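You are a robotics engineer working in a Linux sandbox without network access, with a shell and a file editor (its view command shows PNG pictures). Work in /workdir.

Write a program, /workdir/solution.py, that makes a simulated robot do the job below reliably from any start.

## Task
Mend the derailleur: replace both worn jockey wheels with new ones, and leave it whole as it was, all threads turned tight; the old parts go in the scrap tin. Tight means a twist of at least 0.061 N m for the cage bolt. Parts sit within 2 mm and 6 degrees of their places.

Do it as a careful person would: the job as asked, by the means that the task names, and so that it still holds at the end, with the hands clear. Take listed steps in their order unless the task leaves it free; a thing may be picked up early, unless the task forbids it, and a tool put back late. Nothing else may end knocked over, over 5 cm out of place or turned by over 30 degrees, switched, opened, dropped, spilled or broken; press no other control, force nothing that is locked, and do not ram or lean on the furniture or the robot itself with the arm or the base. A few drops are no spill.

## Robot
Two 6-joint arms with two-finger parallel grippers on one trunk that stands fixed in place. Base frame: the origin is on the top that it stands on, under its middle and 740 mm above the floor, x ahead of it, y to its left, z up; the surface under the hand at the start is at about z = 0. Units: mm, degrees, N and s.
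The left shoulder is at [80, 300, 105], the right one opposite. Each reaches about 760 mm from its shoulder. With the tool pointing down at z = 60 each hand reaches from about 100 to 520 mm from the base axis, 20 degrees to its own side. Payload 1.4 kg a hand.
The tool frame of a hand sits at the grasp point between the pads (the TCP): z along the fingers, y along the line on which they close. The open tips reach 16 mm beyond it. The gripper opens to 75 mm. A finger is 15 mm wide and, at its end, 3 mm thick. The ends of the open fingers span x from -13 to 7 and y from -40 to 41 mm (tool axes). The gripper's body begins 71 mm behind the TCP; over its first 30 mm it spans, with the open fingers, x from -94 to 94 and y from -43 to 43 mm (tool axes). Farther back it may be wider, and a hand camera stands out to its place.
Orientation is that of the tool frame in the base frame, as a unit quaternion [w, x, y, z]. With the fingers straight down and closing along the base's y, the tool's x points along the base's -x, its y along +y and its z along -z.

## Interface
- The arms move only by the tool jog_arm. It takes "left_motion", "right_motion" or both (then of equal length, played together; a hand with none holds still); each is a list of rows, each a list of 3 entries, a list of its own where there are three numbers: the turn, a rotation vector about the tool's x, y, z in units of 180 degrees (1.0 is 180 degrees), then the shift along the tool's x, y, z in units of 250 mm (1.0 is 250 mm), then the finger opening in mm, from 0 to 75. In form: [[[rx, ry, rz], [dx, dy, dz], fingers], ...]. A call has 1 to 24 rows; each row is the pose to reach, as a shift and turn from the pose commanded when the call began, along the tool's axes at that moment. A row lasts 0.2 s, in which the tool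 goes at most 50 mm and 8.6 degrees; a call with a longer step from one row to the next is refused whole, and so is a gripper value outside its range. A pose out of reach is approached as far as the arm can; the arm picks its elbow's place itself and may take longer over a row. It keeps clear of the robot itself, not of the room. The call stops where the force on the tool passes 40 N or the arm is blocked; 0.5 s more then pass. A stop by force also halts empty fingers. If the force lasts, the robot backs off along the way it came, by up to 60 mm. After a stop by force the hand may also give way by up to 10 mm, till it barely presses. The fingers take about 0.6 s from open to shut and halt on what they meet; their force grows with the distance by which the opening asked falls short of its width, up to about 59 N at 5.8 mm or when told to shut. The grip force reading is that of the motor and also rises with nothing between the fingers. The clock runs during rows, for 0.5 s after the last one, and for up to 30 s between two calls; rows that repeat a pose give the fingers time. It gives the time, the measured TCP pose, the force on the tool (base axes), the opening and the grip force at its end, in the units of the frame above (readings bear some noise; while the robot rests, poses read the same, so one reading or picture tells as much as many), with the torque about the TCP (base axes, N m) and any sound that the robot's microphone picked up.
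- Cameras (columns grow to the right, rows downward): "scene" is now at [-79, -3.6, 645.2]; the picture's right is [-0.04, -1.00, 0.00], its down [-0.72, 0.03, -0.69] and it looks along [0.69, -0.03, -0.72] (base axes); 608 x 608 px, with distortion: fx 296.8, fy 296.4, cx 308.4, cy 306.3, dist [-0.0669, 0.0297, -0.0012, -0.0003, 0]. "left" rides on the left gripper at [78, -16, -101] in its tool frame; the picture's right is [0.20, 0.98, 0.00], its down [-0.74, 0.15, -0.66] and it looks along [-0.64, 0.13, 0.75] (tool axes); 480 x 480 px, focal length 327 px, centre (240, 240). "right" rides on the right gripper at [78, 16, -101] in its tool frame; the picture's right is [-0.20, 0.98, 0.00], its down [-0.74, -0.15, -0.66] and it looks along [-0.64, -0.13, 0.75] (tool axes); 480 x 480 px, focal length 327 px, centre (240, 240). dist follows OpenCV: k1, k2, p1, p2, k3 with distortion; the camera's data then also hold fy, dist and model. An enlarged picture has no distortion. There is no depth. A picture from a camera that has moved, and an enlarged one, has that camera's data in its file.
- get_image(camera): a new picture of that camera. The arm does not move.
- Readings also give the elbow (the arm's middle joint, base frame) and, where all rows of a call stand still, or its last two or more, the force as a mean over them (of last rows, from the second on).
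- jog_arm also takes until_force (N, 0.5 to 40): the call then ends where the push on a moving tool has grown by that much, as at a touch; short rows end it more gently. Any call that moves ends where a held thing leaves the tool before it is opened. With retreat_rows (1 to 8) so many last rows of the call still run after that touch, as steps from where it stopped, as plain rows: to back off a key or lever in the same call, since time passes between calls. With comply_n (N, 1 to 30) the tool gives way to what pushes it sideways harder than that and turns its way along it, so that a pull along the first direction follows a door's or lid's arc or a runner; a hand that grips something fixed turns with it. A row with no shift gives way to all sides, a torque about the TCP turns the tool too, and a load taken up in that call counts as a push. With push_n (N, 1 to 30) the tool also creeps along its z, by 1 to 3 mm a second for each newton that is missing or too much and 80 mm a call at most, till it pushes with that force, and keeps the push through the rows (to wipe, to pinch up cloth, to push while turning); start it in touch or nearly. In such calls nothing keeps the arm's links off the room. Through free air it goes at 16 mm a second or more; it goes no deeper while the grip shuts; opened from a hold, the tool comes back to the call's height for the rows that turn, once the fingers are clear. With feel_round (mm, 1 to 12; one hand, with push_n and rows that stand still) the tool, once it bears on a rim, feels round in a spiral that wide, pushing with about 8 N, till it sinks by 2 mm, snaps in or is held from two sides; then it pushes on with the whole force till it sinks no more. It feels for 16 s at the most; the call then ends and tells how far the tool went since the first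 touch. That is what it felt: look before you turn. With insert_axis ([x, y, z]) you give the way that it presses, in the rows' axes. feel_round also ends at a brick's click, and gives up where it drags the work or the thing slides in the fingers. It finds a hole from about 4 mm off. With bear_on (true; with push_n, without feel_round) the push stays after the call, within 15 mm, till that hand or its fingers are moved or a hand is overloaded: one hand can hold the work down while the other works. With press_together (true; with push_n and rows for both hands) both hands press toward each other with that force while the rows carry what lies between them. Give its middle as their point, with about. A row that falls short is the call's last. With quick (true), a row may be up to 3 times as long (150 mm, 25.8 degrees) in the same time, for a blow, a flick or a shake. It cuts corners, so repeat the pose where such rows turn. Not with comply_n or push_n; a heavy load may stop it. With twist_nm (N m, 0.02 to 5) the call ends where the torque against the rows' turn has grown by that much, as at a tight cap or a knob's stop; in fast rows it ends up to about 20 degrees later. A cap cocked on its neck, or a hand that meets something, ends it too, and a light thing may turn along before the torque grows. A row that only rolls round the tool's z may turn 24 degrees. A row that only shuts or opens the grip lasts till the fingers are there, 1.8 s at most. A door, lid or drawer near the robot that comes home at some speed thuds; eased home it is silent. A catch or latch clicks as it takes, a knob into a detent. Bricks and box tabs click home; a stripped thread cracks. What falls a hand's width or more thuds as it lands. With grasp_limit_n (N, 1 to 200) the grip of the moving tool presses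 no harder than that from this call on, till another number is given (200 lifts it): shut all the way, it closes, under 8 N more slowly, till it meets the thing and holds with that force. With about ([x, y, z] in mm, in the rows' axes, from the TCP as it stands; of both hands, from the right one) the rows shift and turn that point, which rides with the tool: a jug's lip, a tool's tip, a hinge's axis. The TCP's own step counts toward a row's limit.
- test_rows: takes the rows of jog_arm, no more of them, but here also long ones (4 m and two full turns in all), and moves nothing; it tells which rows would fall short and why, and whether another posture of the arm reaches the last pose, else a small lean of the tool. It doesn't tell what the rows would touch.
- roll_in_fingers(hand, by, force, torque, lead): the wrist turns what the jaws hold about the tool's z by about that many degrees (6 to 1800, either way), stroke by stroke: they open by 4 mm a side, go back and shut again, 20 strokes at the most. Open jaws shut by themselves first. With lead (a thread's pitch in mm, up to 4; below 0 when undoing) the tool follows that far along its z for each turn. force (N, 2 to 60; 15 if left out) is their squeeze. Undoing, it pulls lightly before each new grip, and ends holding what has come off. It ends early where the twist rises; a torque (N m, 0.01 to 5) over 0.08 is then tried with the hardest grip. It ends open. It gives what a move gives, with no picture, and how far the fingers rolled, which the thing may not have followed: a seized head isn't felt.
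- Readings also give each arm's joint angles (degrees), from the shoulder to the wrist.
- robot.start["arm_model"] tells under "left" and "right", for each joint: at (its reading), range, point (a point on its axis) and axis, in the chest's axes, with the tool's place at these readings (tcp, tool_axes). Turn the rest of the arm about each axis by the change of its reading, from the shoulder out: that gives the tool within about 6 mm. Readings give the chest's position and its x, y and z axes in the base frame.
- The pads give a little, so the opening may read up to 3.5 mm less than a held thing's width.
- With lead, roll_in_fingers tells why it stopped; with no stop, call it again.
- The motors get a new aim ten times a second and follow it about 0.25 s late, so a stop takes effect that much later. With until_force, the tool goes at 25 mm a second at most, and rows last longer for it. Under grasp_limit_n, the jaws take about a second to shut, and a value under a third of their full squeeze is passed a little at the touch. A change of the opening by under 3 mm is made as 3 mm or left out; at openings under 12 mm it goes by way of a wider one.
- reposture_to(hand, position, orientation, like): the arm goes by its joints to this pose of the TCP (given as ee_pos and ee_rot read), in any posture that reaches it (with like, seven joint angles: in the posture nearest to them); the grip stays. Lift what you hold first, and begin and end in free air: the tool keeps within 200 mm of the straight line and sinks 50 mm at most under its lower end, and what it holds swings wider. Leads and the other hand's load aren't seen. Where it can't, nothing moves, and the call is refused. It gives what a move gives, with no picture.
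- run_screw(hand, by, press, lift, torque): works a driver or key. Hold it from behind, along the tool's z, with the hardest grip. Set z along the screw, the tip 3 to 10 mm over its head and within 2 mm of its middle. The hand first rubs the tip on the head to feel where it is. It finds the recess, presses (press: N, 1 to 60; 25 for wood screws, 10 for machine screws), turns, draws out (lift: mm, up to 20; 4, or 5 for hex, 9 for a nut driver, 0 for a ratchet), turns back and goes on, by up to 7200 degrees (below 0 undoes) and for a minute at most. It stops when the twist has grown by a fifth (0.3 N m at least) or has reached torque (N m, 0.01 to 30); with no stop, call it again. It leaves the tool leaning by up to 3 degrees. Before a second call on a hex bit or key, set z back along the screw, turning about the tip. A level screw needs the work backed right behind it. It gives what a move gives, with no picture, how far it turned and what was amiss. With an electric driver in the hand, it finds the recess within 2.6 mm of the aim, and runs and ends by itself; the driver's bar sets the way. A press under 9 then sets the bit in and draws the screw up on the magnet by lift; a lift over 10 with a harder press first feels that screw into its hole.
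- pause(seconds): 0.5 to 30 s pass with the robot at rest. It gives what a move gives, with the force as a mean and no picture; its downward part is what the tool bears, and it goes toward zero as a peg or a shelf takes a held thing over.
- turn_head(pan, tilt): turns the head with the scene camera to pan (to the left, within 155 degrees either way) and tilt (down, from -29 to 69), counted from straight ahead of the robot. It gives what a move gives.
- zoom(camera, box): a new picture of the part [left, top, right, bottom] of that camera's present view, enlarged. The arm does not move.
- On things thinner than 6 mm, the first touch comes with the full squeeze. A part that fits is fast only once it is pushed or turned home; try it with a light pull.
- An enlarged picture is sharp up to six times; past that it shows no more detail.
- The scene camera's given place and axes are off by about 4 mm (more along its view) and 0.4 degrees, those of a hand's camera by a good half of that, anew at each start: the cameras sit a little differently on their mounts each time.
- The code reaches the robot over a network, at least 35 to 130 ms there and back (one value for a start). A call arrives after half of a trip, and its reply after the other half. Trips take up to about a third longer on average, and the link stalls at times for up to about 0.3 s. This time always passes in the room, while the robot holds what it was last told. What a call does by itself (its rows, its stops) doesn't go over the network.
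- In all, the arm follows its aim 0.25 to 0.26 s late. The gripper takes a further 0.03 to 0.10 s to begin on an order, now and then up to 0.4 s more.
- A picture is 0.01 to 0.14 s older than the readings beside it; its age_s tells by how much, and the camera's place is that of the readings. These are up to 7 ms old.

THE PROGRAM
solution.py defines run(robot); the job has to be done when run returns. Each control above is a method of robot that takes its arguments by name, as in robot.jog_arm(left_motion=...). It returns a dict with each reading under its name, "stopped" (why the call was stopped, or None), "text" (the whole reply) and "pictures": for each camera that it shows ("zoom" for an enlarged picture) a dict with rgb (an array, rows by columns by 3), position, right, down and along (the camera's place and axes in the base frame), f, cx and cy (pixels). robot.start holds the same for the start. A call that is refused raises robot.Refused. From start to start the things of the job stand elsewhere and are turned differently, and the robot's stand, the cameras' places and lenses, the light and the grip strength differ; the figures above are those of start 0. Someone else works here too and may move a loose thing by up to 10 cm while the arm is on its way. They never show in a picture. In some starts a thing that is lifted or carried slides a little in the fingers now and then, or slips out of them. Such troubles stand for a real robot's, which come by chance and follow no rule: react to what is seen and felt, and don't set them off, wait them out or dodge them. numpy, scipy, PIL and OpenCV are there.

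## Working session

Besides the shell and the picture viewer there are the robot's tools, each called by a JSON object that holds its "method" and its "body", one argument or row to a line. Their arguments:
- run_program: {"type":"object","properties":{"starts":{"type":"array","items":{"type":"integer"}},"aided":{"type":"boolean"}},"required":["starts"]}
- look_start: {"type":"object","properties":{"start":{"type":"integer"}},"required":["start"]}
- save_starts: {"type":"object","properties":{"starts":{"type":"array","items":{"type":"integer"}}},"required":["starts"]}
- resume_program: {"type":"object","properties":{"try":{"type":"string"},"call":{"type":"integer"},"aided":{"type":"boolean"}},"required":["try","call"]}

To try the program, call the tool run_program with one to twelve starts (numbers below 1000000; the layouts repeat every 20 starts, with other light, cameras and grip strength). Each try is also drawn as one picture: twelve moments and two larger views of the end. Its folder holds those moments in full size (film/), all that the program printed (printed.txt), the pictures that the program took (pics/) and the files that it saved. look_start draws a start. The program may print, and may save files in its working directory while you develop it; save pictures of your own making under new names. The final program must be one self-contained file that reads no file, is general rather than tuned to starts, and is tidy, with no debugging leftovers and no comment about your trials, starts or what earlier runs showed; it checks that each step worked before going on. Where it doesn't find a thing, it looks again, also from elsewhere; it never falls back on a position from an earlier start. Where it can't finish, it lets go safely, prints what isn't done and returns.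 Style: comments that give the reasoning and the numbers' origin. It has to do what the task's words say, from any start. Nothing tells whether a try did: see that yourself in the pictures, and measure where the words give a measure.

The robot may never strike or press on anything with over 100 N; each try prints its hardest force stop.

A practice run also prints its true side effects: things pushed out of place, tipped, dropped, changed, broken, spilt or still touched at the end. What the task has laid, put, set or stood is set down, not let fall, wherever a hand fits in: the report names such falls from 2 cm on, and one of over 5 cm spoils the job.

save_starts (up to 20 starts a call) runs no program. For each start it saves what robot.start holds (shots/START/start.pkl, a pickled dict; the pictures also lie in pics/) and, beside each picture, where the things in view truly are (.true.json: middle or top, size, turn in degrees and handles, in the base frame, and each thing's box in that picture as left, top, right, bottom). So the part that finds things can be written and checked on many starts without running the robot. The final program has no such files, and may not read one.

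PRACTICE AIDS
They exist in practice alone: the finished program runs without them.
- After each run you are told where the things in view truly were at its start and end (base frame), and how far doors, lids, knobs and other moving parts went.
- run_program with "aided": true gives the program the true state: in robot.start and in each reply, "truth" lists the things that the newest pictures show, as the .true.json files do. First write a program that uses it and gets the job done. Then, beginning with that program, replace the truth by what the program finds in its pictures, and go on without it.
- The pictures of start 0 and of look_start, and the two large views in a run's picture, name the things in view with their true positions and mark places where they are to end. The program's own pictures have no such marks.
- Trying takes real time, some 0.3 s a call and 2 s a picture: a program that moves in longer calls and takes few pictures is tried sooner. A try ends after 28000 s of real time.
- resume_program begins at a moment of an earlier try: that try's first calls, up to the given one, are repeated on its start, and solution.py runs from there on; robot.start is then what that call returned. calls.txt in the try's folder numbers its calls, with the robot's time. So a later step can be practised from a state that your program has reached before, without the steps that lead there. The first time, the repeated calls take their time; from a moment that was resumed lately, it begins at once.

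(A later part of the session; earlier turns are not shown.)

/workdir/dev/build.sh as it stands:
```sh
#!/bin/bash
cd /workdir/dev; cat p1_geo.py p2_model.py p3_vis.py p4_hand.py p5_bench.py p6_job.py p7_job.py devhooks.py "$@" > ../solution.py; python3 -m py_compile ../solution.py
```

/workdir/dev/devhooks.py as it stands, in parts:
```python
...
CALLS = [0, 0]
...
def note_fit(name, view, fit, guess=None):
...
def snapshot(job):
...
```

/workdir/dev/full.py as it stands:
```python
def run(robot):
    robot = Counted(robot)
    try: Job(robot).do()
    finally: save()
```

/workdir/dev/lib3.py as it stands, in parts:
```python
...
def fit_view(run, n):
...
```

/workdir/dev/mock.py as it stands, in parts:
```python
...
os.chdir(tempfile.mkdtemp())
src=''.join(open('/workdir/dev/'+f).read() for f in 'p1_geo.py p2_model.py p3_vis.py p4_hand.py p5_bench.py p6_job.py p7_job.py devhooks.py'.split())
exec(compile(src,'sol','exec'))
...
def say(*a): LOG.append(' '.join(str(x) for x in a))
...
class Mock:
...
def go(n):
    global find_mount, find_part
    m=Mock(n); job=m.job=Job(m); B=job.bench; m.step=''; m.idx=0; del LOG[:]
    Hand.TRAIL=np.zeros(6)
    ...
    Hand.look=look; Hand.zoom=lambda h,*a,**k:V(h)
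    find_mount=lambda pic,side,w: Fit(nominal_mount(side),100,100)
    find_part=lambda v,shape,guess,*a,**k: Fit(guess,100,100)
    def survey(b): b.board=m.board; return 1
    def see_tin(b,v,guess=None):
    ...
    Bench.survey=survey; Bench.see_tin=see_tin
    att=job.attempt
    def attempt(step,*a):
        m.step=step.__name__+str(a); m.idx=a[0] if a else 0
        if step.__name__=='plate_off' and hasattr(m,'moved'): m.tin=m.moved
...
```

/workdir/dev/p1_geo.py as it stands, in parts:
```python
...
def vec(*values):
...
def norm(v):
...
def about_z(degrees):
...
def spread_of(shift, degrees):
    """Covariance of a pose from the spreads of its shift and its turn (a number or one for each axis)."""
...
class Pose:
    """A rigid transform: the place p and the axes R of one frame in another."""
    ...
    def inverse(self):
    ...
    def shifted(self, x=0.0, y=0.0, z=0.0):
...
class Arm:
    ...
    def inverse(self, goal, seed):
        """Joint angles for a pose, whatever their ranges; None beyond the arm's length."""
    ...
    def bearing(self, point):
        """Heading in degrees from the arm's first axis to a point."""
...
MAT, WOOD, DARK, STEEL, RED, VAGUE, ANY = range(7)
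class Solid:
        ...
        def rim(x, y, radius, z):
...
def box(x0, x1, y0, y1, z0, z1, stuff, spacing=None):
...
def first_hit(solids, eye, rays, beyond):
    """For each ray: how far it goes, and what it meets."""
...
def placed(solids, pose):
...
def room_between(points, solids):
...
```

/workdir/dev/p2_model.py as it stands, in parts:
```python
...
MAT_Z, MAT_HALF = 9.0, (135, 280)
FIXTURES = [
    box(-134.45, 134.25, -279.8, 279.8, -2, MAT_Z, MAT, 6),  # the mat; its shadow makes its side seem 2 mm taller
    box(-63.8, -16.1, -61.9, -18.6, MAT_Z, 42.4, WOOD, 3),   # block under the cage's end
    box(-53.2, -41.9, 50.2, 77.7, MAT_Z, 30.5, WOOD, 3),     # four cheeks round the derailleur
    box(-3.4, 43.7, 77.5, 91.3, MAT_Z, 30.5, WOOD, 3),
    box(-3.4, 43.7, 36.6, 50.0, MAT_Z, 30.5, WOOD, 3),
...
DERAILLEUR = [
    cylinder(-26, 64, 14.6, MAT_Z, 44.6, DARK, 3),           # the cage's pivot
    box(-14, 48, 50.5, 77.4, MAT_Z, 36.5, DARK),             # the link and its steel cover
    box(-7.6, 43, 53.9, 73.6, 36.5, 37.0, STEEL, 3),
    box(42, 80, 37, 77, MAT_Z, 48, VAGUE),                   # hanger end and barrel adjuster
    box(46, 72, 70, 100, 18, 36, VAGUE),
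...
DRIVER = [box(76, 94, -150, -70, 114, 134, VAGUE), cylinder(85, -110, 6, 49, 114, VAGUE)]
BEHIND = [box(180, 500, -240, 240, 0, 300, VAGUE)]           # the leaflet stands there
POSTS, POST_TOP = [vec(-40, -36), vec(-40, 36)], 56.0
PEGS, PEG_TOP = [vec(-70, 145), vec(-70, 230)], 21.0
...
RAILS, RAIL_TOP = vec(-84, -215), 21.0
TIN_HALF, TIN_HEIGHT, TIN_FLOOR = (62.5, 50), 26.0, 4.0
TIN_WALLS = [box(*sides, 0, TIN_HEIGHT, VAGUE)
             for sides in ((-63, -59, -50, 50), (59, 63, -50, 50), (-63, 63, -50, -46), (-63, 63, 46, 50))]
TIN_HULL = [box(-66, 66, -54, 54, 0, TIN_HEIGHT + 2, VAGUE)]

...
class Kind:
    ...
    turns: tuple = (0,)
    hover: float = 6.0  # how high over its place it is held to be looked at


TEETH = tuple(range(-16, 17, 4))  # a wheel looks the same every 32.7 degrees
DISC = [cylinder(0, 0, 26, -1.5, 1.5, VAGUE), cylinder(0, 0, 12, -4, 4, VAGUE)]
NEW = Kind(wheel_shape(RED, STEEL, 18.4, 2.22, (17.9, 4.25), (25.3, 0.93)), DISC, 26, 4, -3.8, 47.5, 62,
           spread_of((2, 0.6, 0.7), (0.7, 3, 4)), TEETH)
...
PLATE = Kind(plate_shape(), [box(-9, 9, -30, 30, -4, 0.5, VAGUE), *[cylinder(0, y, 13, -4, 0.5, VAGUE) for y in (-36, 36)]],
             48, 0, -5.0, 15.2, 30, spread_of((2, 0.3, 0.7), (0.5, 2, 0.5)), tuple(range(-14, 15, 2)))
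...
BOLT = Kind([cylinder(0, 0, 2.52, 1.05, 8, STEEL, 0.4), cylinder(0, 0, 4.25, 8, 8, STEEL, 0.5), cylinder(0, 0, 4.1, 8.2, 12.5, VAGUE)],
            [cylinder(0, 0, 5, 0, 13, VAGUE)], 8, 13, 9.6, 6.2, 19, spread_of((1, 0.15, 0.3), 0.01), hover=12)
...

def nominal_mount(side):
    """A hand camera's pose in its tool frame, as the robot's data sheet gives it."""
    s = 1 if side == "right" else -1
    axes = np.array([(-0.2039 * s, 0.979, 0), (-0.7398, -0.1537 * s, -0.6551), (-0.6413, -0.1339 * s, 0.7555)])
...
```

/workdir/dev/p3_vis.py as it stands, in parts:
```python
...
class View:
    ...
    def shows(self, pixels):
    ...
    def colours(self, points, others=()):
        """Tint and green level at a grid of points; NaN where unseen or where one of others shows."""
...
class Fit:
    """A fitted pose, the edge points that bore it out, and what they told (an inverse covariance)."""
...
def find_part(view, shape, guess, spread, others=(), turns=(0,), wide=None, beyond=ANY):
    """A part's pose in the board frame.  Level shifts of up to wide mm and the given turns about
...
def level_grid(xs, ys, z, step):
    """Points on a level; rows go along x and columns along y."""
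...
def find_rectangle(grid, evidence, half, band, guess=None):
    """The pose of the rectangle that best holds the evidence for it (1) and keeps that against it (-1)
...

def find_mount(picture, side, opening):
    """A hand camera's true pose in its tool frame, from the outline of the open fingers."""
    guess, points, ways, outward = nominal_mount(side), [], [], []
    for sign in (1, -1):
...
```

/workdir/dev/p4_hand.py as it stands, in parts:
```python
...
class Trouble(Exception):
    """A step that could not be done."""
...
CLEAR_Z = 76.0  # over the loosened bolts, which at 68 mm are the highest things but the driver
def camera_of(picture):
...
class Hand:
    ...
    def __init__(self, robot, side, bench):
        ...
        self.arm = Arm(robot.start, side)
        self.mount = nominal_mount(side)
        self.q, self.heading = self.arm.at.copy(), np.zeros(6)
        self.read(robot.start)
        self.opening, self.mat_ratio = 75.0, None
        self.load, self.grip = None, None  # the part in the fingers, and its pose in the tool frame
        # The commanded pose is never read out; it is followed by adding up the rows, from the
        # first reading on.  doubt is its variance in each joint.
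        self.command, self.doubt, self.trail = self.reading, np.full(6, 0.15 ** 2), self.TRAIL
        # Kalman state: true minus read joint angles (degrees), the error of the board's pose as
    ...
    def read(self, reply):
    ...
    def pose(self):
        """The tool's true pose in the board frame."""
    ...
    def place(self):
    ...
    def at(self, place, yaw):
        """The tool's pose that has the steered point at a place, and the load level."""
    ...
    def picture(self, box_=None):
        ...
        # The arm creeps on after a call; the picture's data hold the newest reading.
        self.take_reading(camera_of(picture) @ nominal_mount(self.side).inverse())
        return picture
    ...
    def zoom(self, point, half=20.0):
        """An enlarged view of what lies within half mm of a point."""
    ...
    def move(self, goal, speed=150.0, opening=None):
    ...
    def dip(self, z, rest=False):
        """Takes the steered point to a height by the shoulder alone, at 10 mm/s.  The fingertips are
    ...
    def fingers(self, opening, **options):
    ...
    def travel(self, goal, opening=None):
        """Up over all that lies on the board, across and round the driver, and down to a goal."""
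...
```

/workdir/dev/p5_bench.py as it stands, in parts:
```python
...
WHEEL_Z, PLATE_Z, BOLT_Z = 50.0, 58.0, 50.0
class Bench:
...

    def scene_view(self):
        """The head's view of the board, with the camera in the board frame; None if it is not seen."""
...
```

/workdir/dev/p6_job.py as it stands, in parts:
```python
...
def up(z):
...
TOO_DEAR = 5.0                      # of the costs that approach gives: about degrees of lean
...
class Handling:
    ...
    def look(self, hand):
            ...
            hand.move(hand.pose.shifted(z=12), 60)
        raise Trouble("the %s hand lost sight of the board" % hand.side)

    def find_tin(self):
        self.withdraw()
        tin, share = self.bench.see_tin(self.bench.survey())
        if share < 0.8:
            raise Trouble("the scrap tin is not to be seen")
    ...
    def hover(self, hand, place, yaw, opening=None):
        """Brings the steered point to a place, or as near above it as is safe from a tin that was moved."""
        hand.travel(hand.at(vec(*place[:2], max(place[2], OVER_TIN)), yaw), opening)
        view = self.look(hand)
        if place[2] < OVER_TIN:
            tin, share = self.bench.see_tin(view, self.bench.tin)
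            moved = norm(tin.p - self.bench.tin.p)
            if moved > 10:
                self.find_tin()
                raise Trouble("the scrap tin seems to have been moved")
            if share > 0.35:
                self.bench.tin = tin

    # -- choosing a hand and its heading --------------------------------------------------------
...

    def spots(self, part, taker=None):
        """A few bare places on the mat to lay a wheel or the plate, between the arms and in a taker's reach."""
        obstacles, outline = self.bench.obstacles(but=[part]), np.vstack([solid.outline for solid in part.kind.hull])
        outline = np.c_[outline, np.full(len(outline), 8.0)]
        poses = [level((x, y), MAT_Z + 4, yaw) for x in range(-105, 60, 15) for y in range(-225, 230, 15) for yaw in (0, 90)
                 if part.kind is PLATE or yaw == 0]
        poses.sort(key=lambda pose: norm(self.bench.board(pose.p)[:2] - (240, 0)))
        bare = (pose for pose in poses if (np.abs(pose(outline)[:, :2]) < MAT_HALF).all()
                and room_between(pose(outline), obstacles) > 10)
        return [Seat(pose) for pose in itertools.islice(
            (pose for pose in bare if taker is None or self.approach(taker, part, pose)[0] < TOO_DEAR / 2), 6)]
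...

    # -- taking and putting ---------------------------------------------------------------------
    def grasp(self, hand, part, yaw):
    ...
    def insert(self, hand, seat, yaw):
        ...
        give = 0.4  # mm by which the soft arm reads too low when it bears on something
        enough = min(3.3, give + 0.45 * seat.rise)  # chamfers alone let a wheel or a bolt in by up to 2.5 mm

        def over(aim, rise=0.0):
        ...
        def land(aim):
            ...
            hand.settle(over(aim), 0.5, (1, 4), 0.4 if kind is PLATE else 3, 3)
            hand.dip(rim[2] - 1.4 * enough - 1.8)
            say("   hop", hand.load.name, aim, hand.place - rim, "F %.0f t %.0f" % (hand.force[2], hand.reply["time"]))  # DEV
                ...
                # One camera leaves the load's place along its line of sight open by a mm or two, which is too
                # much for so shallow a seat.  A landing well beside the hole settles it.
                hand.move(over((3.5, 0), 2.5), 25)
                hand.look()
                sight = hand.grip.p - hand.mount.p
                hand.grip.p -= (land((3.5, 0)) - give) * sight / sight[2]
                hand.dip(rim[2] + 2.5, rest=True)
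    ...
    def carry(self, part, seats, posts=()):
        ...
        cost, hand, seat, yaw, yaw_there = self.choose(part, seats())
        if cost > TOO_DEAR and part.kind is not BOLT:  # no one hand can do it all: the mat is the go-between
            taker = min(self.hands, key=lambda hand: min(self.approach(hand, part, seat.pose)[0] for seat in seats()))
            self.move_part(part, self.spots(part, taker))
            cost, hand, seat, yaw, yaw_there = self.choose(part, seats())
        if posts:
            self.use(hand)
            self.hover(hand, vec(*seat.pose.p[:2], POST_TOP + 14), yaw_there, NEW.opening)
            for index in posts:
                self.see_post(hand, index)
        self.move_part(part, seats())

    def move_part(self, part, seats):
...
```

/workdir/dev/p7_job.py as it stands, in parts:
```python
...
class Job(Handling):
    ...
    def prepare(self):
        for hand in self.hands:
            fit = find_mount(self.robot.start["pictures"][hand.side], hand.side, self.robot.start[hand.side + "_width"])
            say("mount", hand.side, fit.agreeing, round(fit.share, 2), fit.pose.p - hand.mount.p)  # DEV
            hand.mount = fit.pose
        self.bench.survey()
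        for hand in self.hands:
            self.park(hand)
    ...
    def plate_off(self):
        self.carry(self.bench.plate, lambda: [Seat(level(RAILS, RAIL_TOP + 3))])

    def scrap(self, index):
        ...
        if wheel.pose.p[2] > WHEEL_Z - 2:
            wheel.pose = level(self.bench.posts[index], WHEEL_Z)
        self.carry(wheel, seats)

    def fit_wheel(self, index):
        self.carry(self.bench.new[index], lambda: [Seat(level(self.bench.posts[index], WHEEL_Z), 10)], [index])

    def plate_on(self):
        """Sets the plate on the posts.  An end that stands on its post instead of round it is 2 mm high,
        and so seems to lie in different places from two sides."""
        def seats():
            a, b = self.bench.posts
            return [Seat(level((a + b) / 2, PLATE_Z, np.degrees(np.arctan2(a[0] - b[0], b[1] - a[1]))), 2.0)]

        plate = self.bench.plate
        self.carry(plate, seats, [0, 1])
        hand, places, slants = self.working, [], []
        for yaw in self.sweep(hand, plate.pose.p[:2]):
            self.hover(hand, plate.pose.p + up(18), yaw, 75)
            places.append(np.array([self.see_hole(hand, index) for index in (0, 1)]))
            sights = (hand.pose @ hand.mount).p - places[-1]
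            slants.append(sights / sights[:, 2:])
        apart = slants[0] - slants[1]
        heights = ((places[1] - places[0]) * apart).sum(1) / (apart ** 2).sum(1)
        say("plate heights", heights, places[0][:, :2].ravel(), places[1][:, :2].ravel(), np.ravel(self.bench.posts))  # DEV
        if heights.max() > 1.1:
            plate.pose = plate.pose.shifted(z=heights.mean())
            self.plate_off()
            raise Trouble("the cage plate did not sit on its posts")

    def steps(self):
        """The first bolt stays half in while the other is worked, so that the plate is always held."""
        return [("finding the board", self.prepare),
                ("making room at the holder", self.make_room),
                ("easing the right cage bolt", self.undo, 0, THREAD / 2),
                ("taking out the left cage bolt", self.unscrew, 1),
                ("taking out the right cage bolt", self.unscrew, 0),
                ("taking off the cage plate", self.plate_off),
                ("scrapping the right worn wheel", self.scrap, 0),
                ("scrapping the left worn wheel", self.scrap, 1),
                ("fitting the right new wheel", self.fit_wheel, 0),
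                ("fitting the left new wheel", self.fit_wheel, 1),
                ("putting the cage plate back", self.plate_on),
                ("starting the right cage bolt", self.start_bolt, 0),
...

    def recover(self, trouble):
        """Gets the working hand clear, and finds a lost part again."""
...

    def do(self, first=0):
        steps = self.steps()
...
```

```bash
cd /workdir/dev; mkdir -p bak3; cp p*.py bak3/; python3 - <<'E'
import re
def sub(f, a, b):
    s=open(f).read(); assert s.count(a)==1, (f, a, s.count(a)); open(f,'w').write(s.replace(a,b))
# given mount
s=open('p2_model.py').read(); i=s.index('\n\ndef nominal_mount'); open('p2_model.py','w').write(s[:i])
sub('p3_vis.py','def find_mount(picture, side, opening):','def find_mount(picture, guess, opening):')
sub('p3_vis.py','    guess, points, ways, outward = nominal_mount(side), [], [], []','    points, ways, outward = [], [], []')
sub('p4_hand.py','''        self.mount = nominal_mount(side)
        self.q, self.heading = self.arm.at.copy(), np.zeros(6)
        self.read(robot.start)
''','''        self.q, self.heading = self.arm.at.copy(), np.zeros(6)
        self.read(robot.start)
        # The camera's pose in the tool frame: as the robot gives it, and as it truly is.
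        picture = robot.start["pictures"][side]
        self.given_mount = self.reading.inverse() @ camera_of(picture)
        self.mount = find_mount(picture, self.given_mount, self.width).pose
''')
sub('p4_hand.py','nominal_mount(self.side).inverse()','self.given_mount.inverse()')
sub('p7_job.py','''        for hand in self.hands:
            fit = find_mount(self.robot.start["pictures"][hand.side], hand.side, self.robot.start[hand.side + "_width"])
            say("mount", hand.side, fit.agreeing, round(fit.share, 2), fit.pose.p - hand.mount.p)  # DEV
            hand.mount = fit.pose
        self.bench.survey()
''','''        self.bench.survey()
''')
# tin
sub('p6_job.py','''        hand.travel(hand.at(vec(*place[:2], max(place[2], OVER_TIN)), yaw), opening)
        view = self.look(hand)
        if place[2] < OVER_TIN:
            tin, share = self.bench.see_tin(view, self.bench.tin)
            moved = norm(tin.p - self.bench.tin.p)
            if moved > 10:
                self.find_tin()
                raise Trouble("the scrap tin seems to have been moved")
            if share > 0.35:
                self.bench.tin = tin
''','''        above, known = vec(*place[:2], max(place[2], OVER_TIN)), self.bench.tin
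        hand.travel(hand.at(above, yaw), opening)
        view = self.look(hand)
        if place[2] < OVER_TIN:
            tin, share = self.bench.see_tin(view, known)
            if norm(tin.p - known.p) > 10:  # the hand's camera sees little of it; the head has the last word
                self.find_tin()
                if norm(self.bench.tin.p - known.p) > 8:
                    raise Trouble("the scrap tin has been moved")
                self.use(hand)
                hand.travel(hand.at(above, yaw), opening)
                self.look(hand)
            elif share > 0.35:
                self.bench.tin = tin
''')
# insert
sub('p6_job.py','''        enough = min(3.3, give + 0.45 * seat.rise)  # chamfers alone let a wheel or a bolt in by up to 2.5 mm
''','''        enough = 1.2 + 0.22 * seat.rise  # a load that tips over the rim, or sits on a chamfer, sinks less
''')
sub('p6_job.py','hand.dip(rim[2] - 1.4 * enough - 1.8)','hand.dip(rim[2] - enough - 2.4)')
sub('p6_job.py','''                # much for so shallow a seat.  A landing well beside the hole settles it.
                hand.move(over((3.5, 0), 2.5), 25)''','''                # much for so shallow a seat.  A landing well beside the hole settles it; along the cage,
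                # so that the plate does not tip over.
                hand.move(over((0, 3.5), 2.5), 25)''')
sub('p6_job.py','(land((3.5, 0)) - give)','(land((0, 3.5)) - give)')
sub('p7_job.py','WHEEL_Z), 10)], [index])','WHEEL_Z), 8.6)], [index])')
# spots / rails
sub('p6_job.py','''    def spots(self, part, taker=None):
        """A few bare places on the mat to lay a wheel or the plate, between the arms and in a taker's reach."""
        obstacles, outline = self.bench.obstacles(but=[part]), np.vstack([solid.outline for solid in part.kind.hull])
        outline = np.c_[outline, np.full(len(outline), 8.0)]
        poses = [level((x, y), MAT_Z + 4, yaw) for x in range(-105, 60, 15) for y in range(-225, 230, 15) for yaw in (0, 90)
                 if part.kind is PLATE or yaw == 0]
        poses.sort(key=lambda pose: norm(self.bench.board(pose.p)[:2] - (240, 0)))
        bare = (pose for pose in poses if (np.abs(pose(outline)[:, :2]) < MAT_HALF).all()
                and room_between(pose(outline), obstacles) > 10)
''','''    def spots(self, part, taker=None):
        """A few bare places on the mat to lay a wheel or the plate, between the arms and in a taker's reach."""
        obstacles, outline = self.bench.obstacles(but=[part]), part.kind.outline + up(8)
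        poses = [level((x, y), MAT_Z + 4, yaw) for x in range(-105, 60, 15) for y in range(-225, 230, 15) for yaw in (0, 90)
                 if part.kind is PLATE or yaw == 0]
        poses.sort(key=lambda pose: norm(self.bench.board(pose.p)[:2] - (240, 0)))
        bare = (pose for pose in poses if (np.abs(pose(outline)[:, :2]) < MAT_HALF).all()
                and room_between(pose(outline), obstacles) > 10)
''')
sub('p2_model.py','''    hover: float = 6.0  # how high over its place it is held to be looked at
''','''    hover: float = 6.0  # how high over its place it is held to be looked at

    @property
    def outline(self):
        return np.array([(x, y, 0) for solid in self.hull for x, y in solid.outline])
''')
sub('p7_job.py','''        self.carry(self.bench.plate, lambda: [Seat(level(RAILS, RAIL_TOP + 3))])
''','''        """Lays the plate on its rails, or on the mat where the tin is in the way."""
        plate, rails = self.bench.plate, level(RAILS, RAIL_TOP + 3)
        clear = room_between(rails(PLATE.outline), placed(TIN_HULL, self.bench.tin)) > 3
        self.carry(plate, lambda: [Seat(rails)] if clear else self.spots(plate))
''')
s=open('p7_job.py').read(); i=s.index('    def plate_on(self):'); j=s.index('    def steps(self):')
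s=s[:i]+'''    def plate_on(self):
        def seats():
            a, b = self.bench.posts
            return [Seat(level((a + b) / 2, PLATE_Z, np.degrees(np.arctan2(a[0] - b[0], b[1] - a[1]))), 1.6)]

        if self.bench.plate.pose.p[2] > WHEEL_Z:  # it lies askew on the cage, and is to be taken flat
            self.lay_aside()
            self.plate_off()
        self.carry(self.bench.plate, seats, [0, 1])
        if not self.plate_sits(self.working):
            raise Trouble("the cage plate did not sit on its posts")

    def plate_sits(self, hand):
        """Each hole has to lie over the middle of its wheel, as seen from two sides.  An end that stands on
        its post instead of round it is 1.6 mm high, and so seems to lie in different places."""
        plate, offsets, slants = self.bench.plate, [], []
        for yaw in self.sweep(hand, plate.pose.p[:2]):
            self.hover(hand, plate.pose.p + up(18), yaw, 75)
            for index, wheel in enumerate(self.bench.new):
                hole = self.see_hole(hand, index)
                view = hand.zoom(wheel.pose.p, 24)
                fit = find_part(view, NEW.shape, level(wheel.pose.p, WHEEL_Z), spread_of((2, 2, 0.01), (0.01, 0.01, 4)),
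                                placed(PLATE.hull, plate.pose), TEETH, 4)
                note_fit("wheel %d" % index, view, fit)  # DEV
                if fit.share < 0.4:
                    raise Trouble("the %s does not lie flat under the plate" % wheel.name)
                sight = view.camera.p - hole
                offsets.append((hole - fit.pose.p)[:2])
                slants.append(sight[:2] / sight[2])
        offsets, slants = np.array(offsets), np.array(slants)
        apart = slants[:2] - slants[2:]
        heights = ((offsets[2:] - offsets[:2]) * apart).sum(1) / (apart ** 2).sum(1)
        say("plate heights", heights, offsets.ravel(), np.ravel(self.bench.posts))  # DEV
        return heights.max() < 1.0 and np.linalg.norm(offsets, axis=1).max() < 1.6  # both have 0.3 mm of play

'''+s[j:]
open('p7_job.py','w').write(s)
s=open('mock.py').read()
s=s.replace("    m=Mock(n); job=m.job=Job(m)","    find_mount=lambda pic,guess,w: Fit(guess,100,100)\n    m=Mock(n); job=m.job=Job(m)").replace("    find_mount=lambda pic,side,w: Fit(nominal_mount(side),100,100)\n","")
open('mock.py','w').write(s)
E
grep -n "nominal" p*.py; tail -12 p2_model.py
```

```text
def hand_outline(opening):
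    """Points on the fingers and on the gripper's body, to keep them clear of things."""
    def frame(x0, x1, y0, y1, z, spacing):
        xs, ys = (np.linspace(a, b, int((b - a) / spacing) + 2) for a, b in ((x0, x1), (y0, y1)))
        return [(x, y, z) for x in xs for y in ys]

    finger = [point for z in (15, 10, 5, 0, -5, -10, -20, -35, -50, -65)
              for point in frame(-7 + 0.7 * (z - 15), 6, 0, np.interp(z, (-52, -15, 15), (25, 8.5, 3)), z, 4 if z > -15 else 12)]
    finger = np.array(finger) + vec(0, opening / 2, 0)
    return np.vstack([finger, finger * vec(1, -1, 1), *[frame(-94, 94, -43, 43, z, 15) for z in (-71, -90, -110, -130)]])
```

```bash
cd /workdir/dev; cat > sub.py <<'E'
def sub(f, a, b):
    s=open(f).read(); assert s.count(a)==1, (f, a, s.count(a)); open(f,'w').write(s.replace(a,b))
def between(f, a, b, new):
    s=open(f).read(); i=s.index(a); j=s.index(b,i) if b else len(s); open(f,'w').write(s[:i]+new+s[j:])
E
python3 - <<'E'
from sub import *
sub('p7_job.py','''            self.lay_aside()
            self.plate_off()
''','''            self.plate_off()
''')
between('p7_job.py','    def recover(self, trouble):','    def do(self','''    def get_clear(self):
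        """After trouble the working hand lets go of all but a load, and rises."""
        hand = self.working
        if hand:
            if hand.load is None:
                hand.fingers(min(75, hand.width + 12))
            hand.move(hand.pose.shifted(z=max(0.0, CLEAR_Z - hand.place[2])), 40)

    def attempt(self, step, *arguments):
        """Tries a step up to four times; each step takes up the work from wherever it stands."""
        trouble = None
        for _ in range(4):
            try:
                if isinstance(trouble, Lost) and trouble.part.kind is not BOLT:
                    self.seek(trouble.part)
                return step(*arguments)
            except (Trouble, self.robot.Refused) as new_trouble:
                trouble = new_trouble
                say("TROUBLE", trouble, CALLS)  # DEV
                snapshot(self)  # DEV
            with suppress(Trouble, self.robot.Refused):
                self.get_clear()
        raise trouble

''')
sub('p7_job.py','''            wheel.pose = level(self.bench.posts[index], WHEEL_Z)
        self.carry(wheel, seats)
''','''            wheel.pose = level(self.bench.posts[index], WHEEL_Z)
        if not self.bench.in_tin(wheel):
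            self.carry(wheel, seats)
''')
sub('p5_bench.py','''    def scene_view(self):''','''    def in_tin(self, part):
        place = self.tin.inverse()(part.pose.p)
        return bool((np.abs(place[:2]) < TIN_HALF).all() and place[2] < TIN_HEIGHT)

    def resting(self, part):
        """A wheel's or the plate's pose if it went straight down; the origin of each is 4 mm over its underside."""
        solids = FIXTURES + DERAILLEUR + placed(TIN_WALLS + [TIN_BOTTOM], self.tin) + self.hulls(but=[part])
        down = np.array([[0, 0, -1.0]])
        depth = min(first_hit(solids, vec(x, y, 100), down, ANY)[0][0] for x, y, _ in [part.pose.p, *part.pose(part.kind.outline)])
        return level(part.pose.p, max(100 - depth, 0) + 4, part.pose.yaw)

    def scene_view(self):''')
sub('p2_model.py','''TIN_HULL =''','''TIN_BOTTOM = box(-63, 63, -50, 50, 0, TIN_FLOOR, VAGUE)
TIN_HULL =''')
sub('p6_job.py','''        raise Trouble("the %s hand lost sight of the board" % hand.side)
''','''        self.find_tin()  # with it the board, which may have been moved
        raise Trouble("the %s hand lost sight of the board" % hand.side)
''')
sub('p6_job.py','''    # -- taking and putting''','''    def seek(self, part):
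        """Looks for a lost wheel or plate: from the hand under its last place, else with the head all over the mat."""
        hand, part.pose = self.working, self.bench.resting(part)
        with suppress(Trouble):
            self.hover(hand, part.pose.p + up(25), hand.bearing(part.pose.p), 75)
            return self.see(hand, part, 15)
        self.withdraw()
        pose, share = find_on_mat(self.bench.survey(), (8, 44) if part.kind is PLATE else (17, 17),
                                  self.bench.obstacles(but=[part]) + placed(TIN_HULL, self.bench.tin))
        say("  on the mat", pose.p, pose.yaw, share)  # DEV
        if share > 0.4:
            part.pose = pose.shifted(z=MAT_Z + 4)

    # -- taking and putting''')
sub('p3_vis.py','''def find_mount(''','''def find_on_mat(view, half, others):
    """The best patch of a given size that is not green where the mat should be bare, and how much of it shows."""
    grid = level_grid((-MAT_HALF[0], MAT_HALF[0]), (-MAT_HALF[1], MAT_HALF[1]), MAT_Z + 3, 2.5)
    pose, score = find_rectangle(grid, np.nan_to_num(np.sign(view.colours(grid, others)[0] - 1.1)), half, 0)
    return pose, score / (4 * np.prod(half))


def find_mount(''')
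sub('p6_job.py','''            for index in posts:
                self.see_post(hand, index)
''','''            for index in posts:
                if norm(part.pose.p[:2] - self.bench.posts[index]) > 30:  # or the part itself hides it
                    self.see_post(hand, index)
''')
E
cat > t43.py <<'E'
exec(open('/workdir/dev/lib3.py').read())
def level(place, z, yaw=0.0): return Pose((place[0], place[1], z), about_z(yaw))
# false positives on start pictures, and a real wheel on the mat (033_start42)
for run,n,tin,parts in [('033_start42',43,(47.5,-217.5),1)]+[('033_start%d'%s,1,None,0) for s in (47,49,52,53,54,55,58)]:
    v,pose,_=fit_view(run,n); v.camera=pose.inverse()@v.camera
    hulls=[s for p in PEGS for s in placed(NEW.hull,level(p,25))]+[s for p in POSTS for s in placed(NEW.hull,level(p,50))]+placed(PLATE.hull,level((-40,0),58))+(placed(PLATE.hull,level(RAILS,24)) if parts else [])
    others=FIXTURES[1:]+DERAILLEUR+DRIVER+BEHIND+hulls
    t=find_tin(v,others)[0]
    for half in ((17,17),(8,44)):
        p,s=find_on_mat(v,half,others+placed(TIN_HULL,t)); print(run,half,p.p,round(p.yaw),round(s,2))
E
python3 t43.py; python3 mock.py 14
```

```text
033_start42 (17, 17) [ 132.5 -132.5    0. ] -46 0.19
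033_start42 (8, 44) [132.5 187.5   0. ] 2 0.42
033_start47 (17, 17) [-55. 265.   0.] -84 0.27
033_start47 (8, 44) [132.5 235.    0. ] 2 0.46
033_start49 (17, 17) [-55. 255.   0.] -58 0.21
033_start49 (8, 44) [132.5 235.    0. ] 0 0.43
033_start52 (17, 17) [ -90.  -117.5    0. ] -2 0.18
033_start52 (8, 44) [ -92.5 -280.     0. ] 88 0.42
033_start53 (17, 17) [ 117.5 -125.     0. ] -4 0.17
033_start53 (8, 44) [  90. -280.    0.] -86 0.39
033_start54 (17, 17) [ 130. -280.    0.] -52 0.25
033_start54 (8, 44) [  90. -280.    0.] -88 0.45
033_start55 (17, 17) [ -90.  -117.5    0. ] -90 0.17
033_start55 (8, 44) [ -92.5 -280.     0. ] 88 0.43
033_start58 (17, 17) [ 132.5 -100.     0. ] -44 0.18
033_start58 (8, 44) [132.5 -57.5   0. ] -2 0.43
Stopped: the cage plate did not sit on its posts.  Not done: putting the cage plate back; starting the right cage bolt; starting the left cage bolt; tightening the left cage bolt; tightening the right cage bolt.
== layout 14 board [285. -55.   0.] tin [ -10. -134.    9.] -5.0 robot time 832 cpu 55 {'tall': (-4.4, 'prepare()'), 'tin': (-1.2, 'make_room()'), 'fix': (0.5, 'unscrew(1,)')}
   bolt hand [('right', array([ -3.  , -41.54, 138.46])), ('left', array([   4.46, -169.67,  -99.67]))]
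   bolt hand [('right', array([ -3.5 , -33.38, 146.62])), ('left', array([  -1.98, -149.88,   30.12]))]
   bolt hand [('right', array([ -3.5 , -33.38, 146.62])), ('left', array([  -1.98, -149.88,   30.12]))]
   choose left cage bolt [1.] right [ -95. -101.   19.] (None, np.float64(47.883263567144155))
   bolt hand [('right', array([ -3.5 , -41.54, 138.46])), ('left', array([   4.46, -169.67,  -99.67]))]
   bolt hand [('right', array([ -3.5 , -41.54, 138.46])), ('left', array([   4.46, -169.67,  -99.67]))]
   choose right cage bolt [1.] right [ -95. -129.   19.] (None, np.float64(41.69634865933483))
   choose cage plate [ inf  inf  inf  inf  inf  inf 1.6   inf 0.71 0.71  inf 0.72 1.54 1.53 0.65 0.64 1.55 0.63  inf  inf  inf  inf  inf  inf] right [-90.  60.  13.] (90.0, 90.0)
   choose cage plate [ inf  inf  inf  inf  inf  inf 1.6   inf 0.71 0.71  inf 0.72 1.54 1.53 0.65 0.64 1.55 0.63  inf  inf  inf  inf  inf  inf] right [-90.  60.  13.] (90.0, 90.0)
   choose right worn wheel [ 1.23  3.09  9.74 23.31] right [ -35.9  -131.73   17.  ] (np.float64(43.456813658074), np.float64(0.8850188166974249))
   choose right worn wheel [ 1.23  3.09  9.74 23.31] right [ -35.9  -131.73   17.  ] (np.float64(43.456813658074), np.float64(0.8850188166974249))
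   choose left worn wheel [ 5.7  22.45] right [  15.9  -136.27   17.  ] (np.float64(56.61698087177305), np.float64(119.26400853463565))
   choose left worn wheel [0.33 0.72 0.4  0.18 0.4  0.43 0.38 0.89 0.5  1.07 0.73 0.33] right [ 30. -15.  13.] (np.float64(56.61698087177305), np.float64(37.02565687793722))
   choose left worn wheel [ 5.88 22.86] right [  15.9  -136.27   17.  ] (np.float64(37.02543328626271), np.float64(119.26400853463565))
   choose left worn wheel [ 5.88 22.86] right [  15.9  -136.27   17.  ] (np.float64(37.02543328626271), np.float64(119.26400853463565))
   choose right new wheel [0.67 1.12] right [-40. -36.  50.] (np.float64(68.30761894863133), np.float64(43.456813658074))
   choose right new wheel [0.67 1.12] right [-40. -36.  50.] (np.float64(68.30761894863133), np.float64(43.456813658074))
   choose left new wheel [3.42 0.33] left [-40.  36.  50.] (np.float64(-38.888828490224796), np.float64(-109.88331108983809))
   choose left new wheel [3.42 0.33] left [-40.  36.  50.] (np.float64(-38.888828490224796), np.float64(-109.88331108983809))
   choose cage plate [ inf 0.61 0.55  inf] left [-40.   0.  58.] (-89.99987468006539, -90.0)
   choose cage plate [ inf 0.61 0.55  inf] left [-40.   0.  58.] (-89.99987468006539, -90.0)
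   TROUBLE the cage plate did not sit on its posts [0, 0]
   choose cage plate [ inf  inf  inf  inf  inf  inf 1.55  inf 0.67 0.67 0.56  inf 1.44 1.43 0.55 0.54 0.56 1.45  inf  inf  inf  inf  inf  inf] left [-90.  45.  13.] (-90.00002999615215, -90.0)
   choose cage plate [ inf  inf  inf  inf  inf  inf 1.55  inf 0.67 0.67 0.56  inf 1.44 1.43 0.55 0.54 0.56 1.45  inf  inf  inf  inf  inf  inf] left [-90.  45.  13.] (-90.00002999615215, -90.0)
   choose cage plate [ inf 0.61 0.54  inf] left [-40.   0.  58.] (-89.99999550850383, -90.0)
   choose cage plate [ inf 0.61 0.54  inf] left [-40.   0.  58.] (-89.99999550850383, -90.0)
   TROUBLE the cage plate did not sit on its posts [0, 0]
   choose cage plate [ inf  inf  inf  inf  inf  inf 1.55  inf 0.67 0.67 0.56  inf 1.44 1.43 0.55 0.54 0.56 1.45  inf  inf  inf  inf  inf  inf] left [-90.  45.  13.] (-90.00003000304923, -90.0)
   choose cage plate [ inf  inf  inf  inf  inf  inf 1.55  inf 0.67 0.67 0.56  inf 1.44 1.43 0.55 0.54 0.56 1.45  inf  inf  inf  inf  inf  inf] left [-90.  45.  13.] (-90.00003000304923, -90.0)
   choose cage plate [ inf 0.61 0.54  inf] left [-40.   0.  58.] (-89.99999551038967, -90.0)
   choose cage plate [ inf 0.61 0.54  inf] left [-40.   0.  58.] (-89.99999551038967, -90.0)
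   TROUBLE the cage plate did not sit on its posts [0, 0]
   choose cage plate [ inf  inf  inf  inf  inf  inf 1.55  inf 0.67 0.67 0.56  inf 1.44 1.43 0.55 0.54 0.56 1.45  inf  inf  inf  inf  inf  inf] left [-90.  45.  13.] (-90.00003000286972, -90.0)
   choose cage plate [ inf  inf  inf  inf  inf  inf 1.55  inf 0.67 0.67 0.56  inf 1.44 1.43 0.55 0.54 0.56 1.45  inf  inf  inf  inf  inf  inf] left [-90.  45.  13.] (-90.00003000286972, -90.0)
   choose cage plate [ inf 0.61 0.54  inf] left [-40.   0.  58.] (-89.99999551124472, -90.0)
   choose cage plate [ inf 0.61 0.54  inf] left [-40.   0.  58.] (-89.99999551124472, -90.0)
   TROUBLE the cage plate did not sit on its posts [0, 0]
```

```bash
cd /workdir/dev; python3 - <<'E'
from sub import *
sub('p3_vis.py','''    grid = level_grid((-MAT_HALF[0], MAT_HALF[0]), (-MAT_HALF[1], MAT_HALF[1]), MAT_Z + 3, 2.5)
''','''    grid = level_grid(*[(8 - edge, edge - 8) for edge in MAT_HALF], MAT_Z + 3, 2.5)
''')
sub('p6_job.py','''        if cost > TOO_DEAR and part.kind is not BOLT:  # no one hand can do it all: the mat is the go-between
            taker = min(self.hands, key=lambda hand: min(self.approach(hand, part, seat.pose)[0] for seat in seats()))
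            self.move_part(part, self.spots(part, taker))
            cost, hand, seat, yaw, yaw_there = self.choose(part, seats())
''','''        if cost > TOO_DEAR:
            least, taker = min(((self.approach(hand, part, seat.pose)[0], hand) for hand in self.hands for seat in seats()),
                               key=lambda way: way[0])
            if cost > least + 0.8 * TOO_DEAR:  # no one grip can do it all: the mat is the go-between
                self.move_part(part, self.spots(part, taker))
                cost, hand, seat, yaw, yaw_there = self.choose(part, seats())
''')
sub('mock.py','''    att=job.attempt
''','''    att=job.attempt
    sits=job.plate_sits; job.plate_sits=lambda h: sits(h) or True
''')
E
python3 t43.py | awk '{print $NF}' | tr '\n' ' '; python3 mock.py 14 12 7 13 | cut -c1-200; ./build.sh full.py
```

```text
0.17 0.15 0.26 0.16 0.19 0.14 0.16 0.15 0.14 0.15 0.16 0.18 0.17 0.16 0.14 0.15 Both jockey wheels are replaced and both bolts are tight.
== layout 14 board [285. -55.   0.] tin [ -10. -134.    9.] -5.0 robot time 927 cpu 66 {'tall': (-4.4, 'prepare()'), 'tin': (-1.2, 'make_room()'), 'fix': (0.5, 'unscrew(1,)')}
Both jockey wheels are replaced and both bolts are tight.
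== layout 12 board [ 335. -105.    0.] tin [  45. -215.    9.] -0.0 robot time 904 cpu 81 {'tall': (10.9, 'fit_wheel(0,)'), 'tin': (7.4, 'scrap(1,)'), 'fix': (0.5, 'unscrew(0,)')}
Both jockey wheels are replaced and both bolts are tight.
== layout 7 board [335.  45.   0.] tin [  45. -215.    9.] -0.0 robot time 957 cpu 54 {'tall': (11.1, 'fit_wheel(0,)'), 'tin': (8.1, 'scrap(1,)'), 'fix': (0.5, 'unscrew(1,)')}
Both jockey wheels are replaced and both bolts are tight.
== layout 13 board [285. -55.   0.] tin [  -5. -127.    9.] -87.0 robot time 923 cpu 62 {'tall': (-5.1, 'prepare()'), 'tin': (8.3, 'scrap(0,)'), 'fix': (0.5, 'unscrew(1,)')}
```

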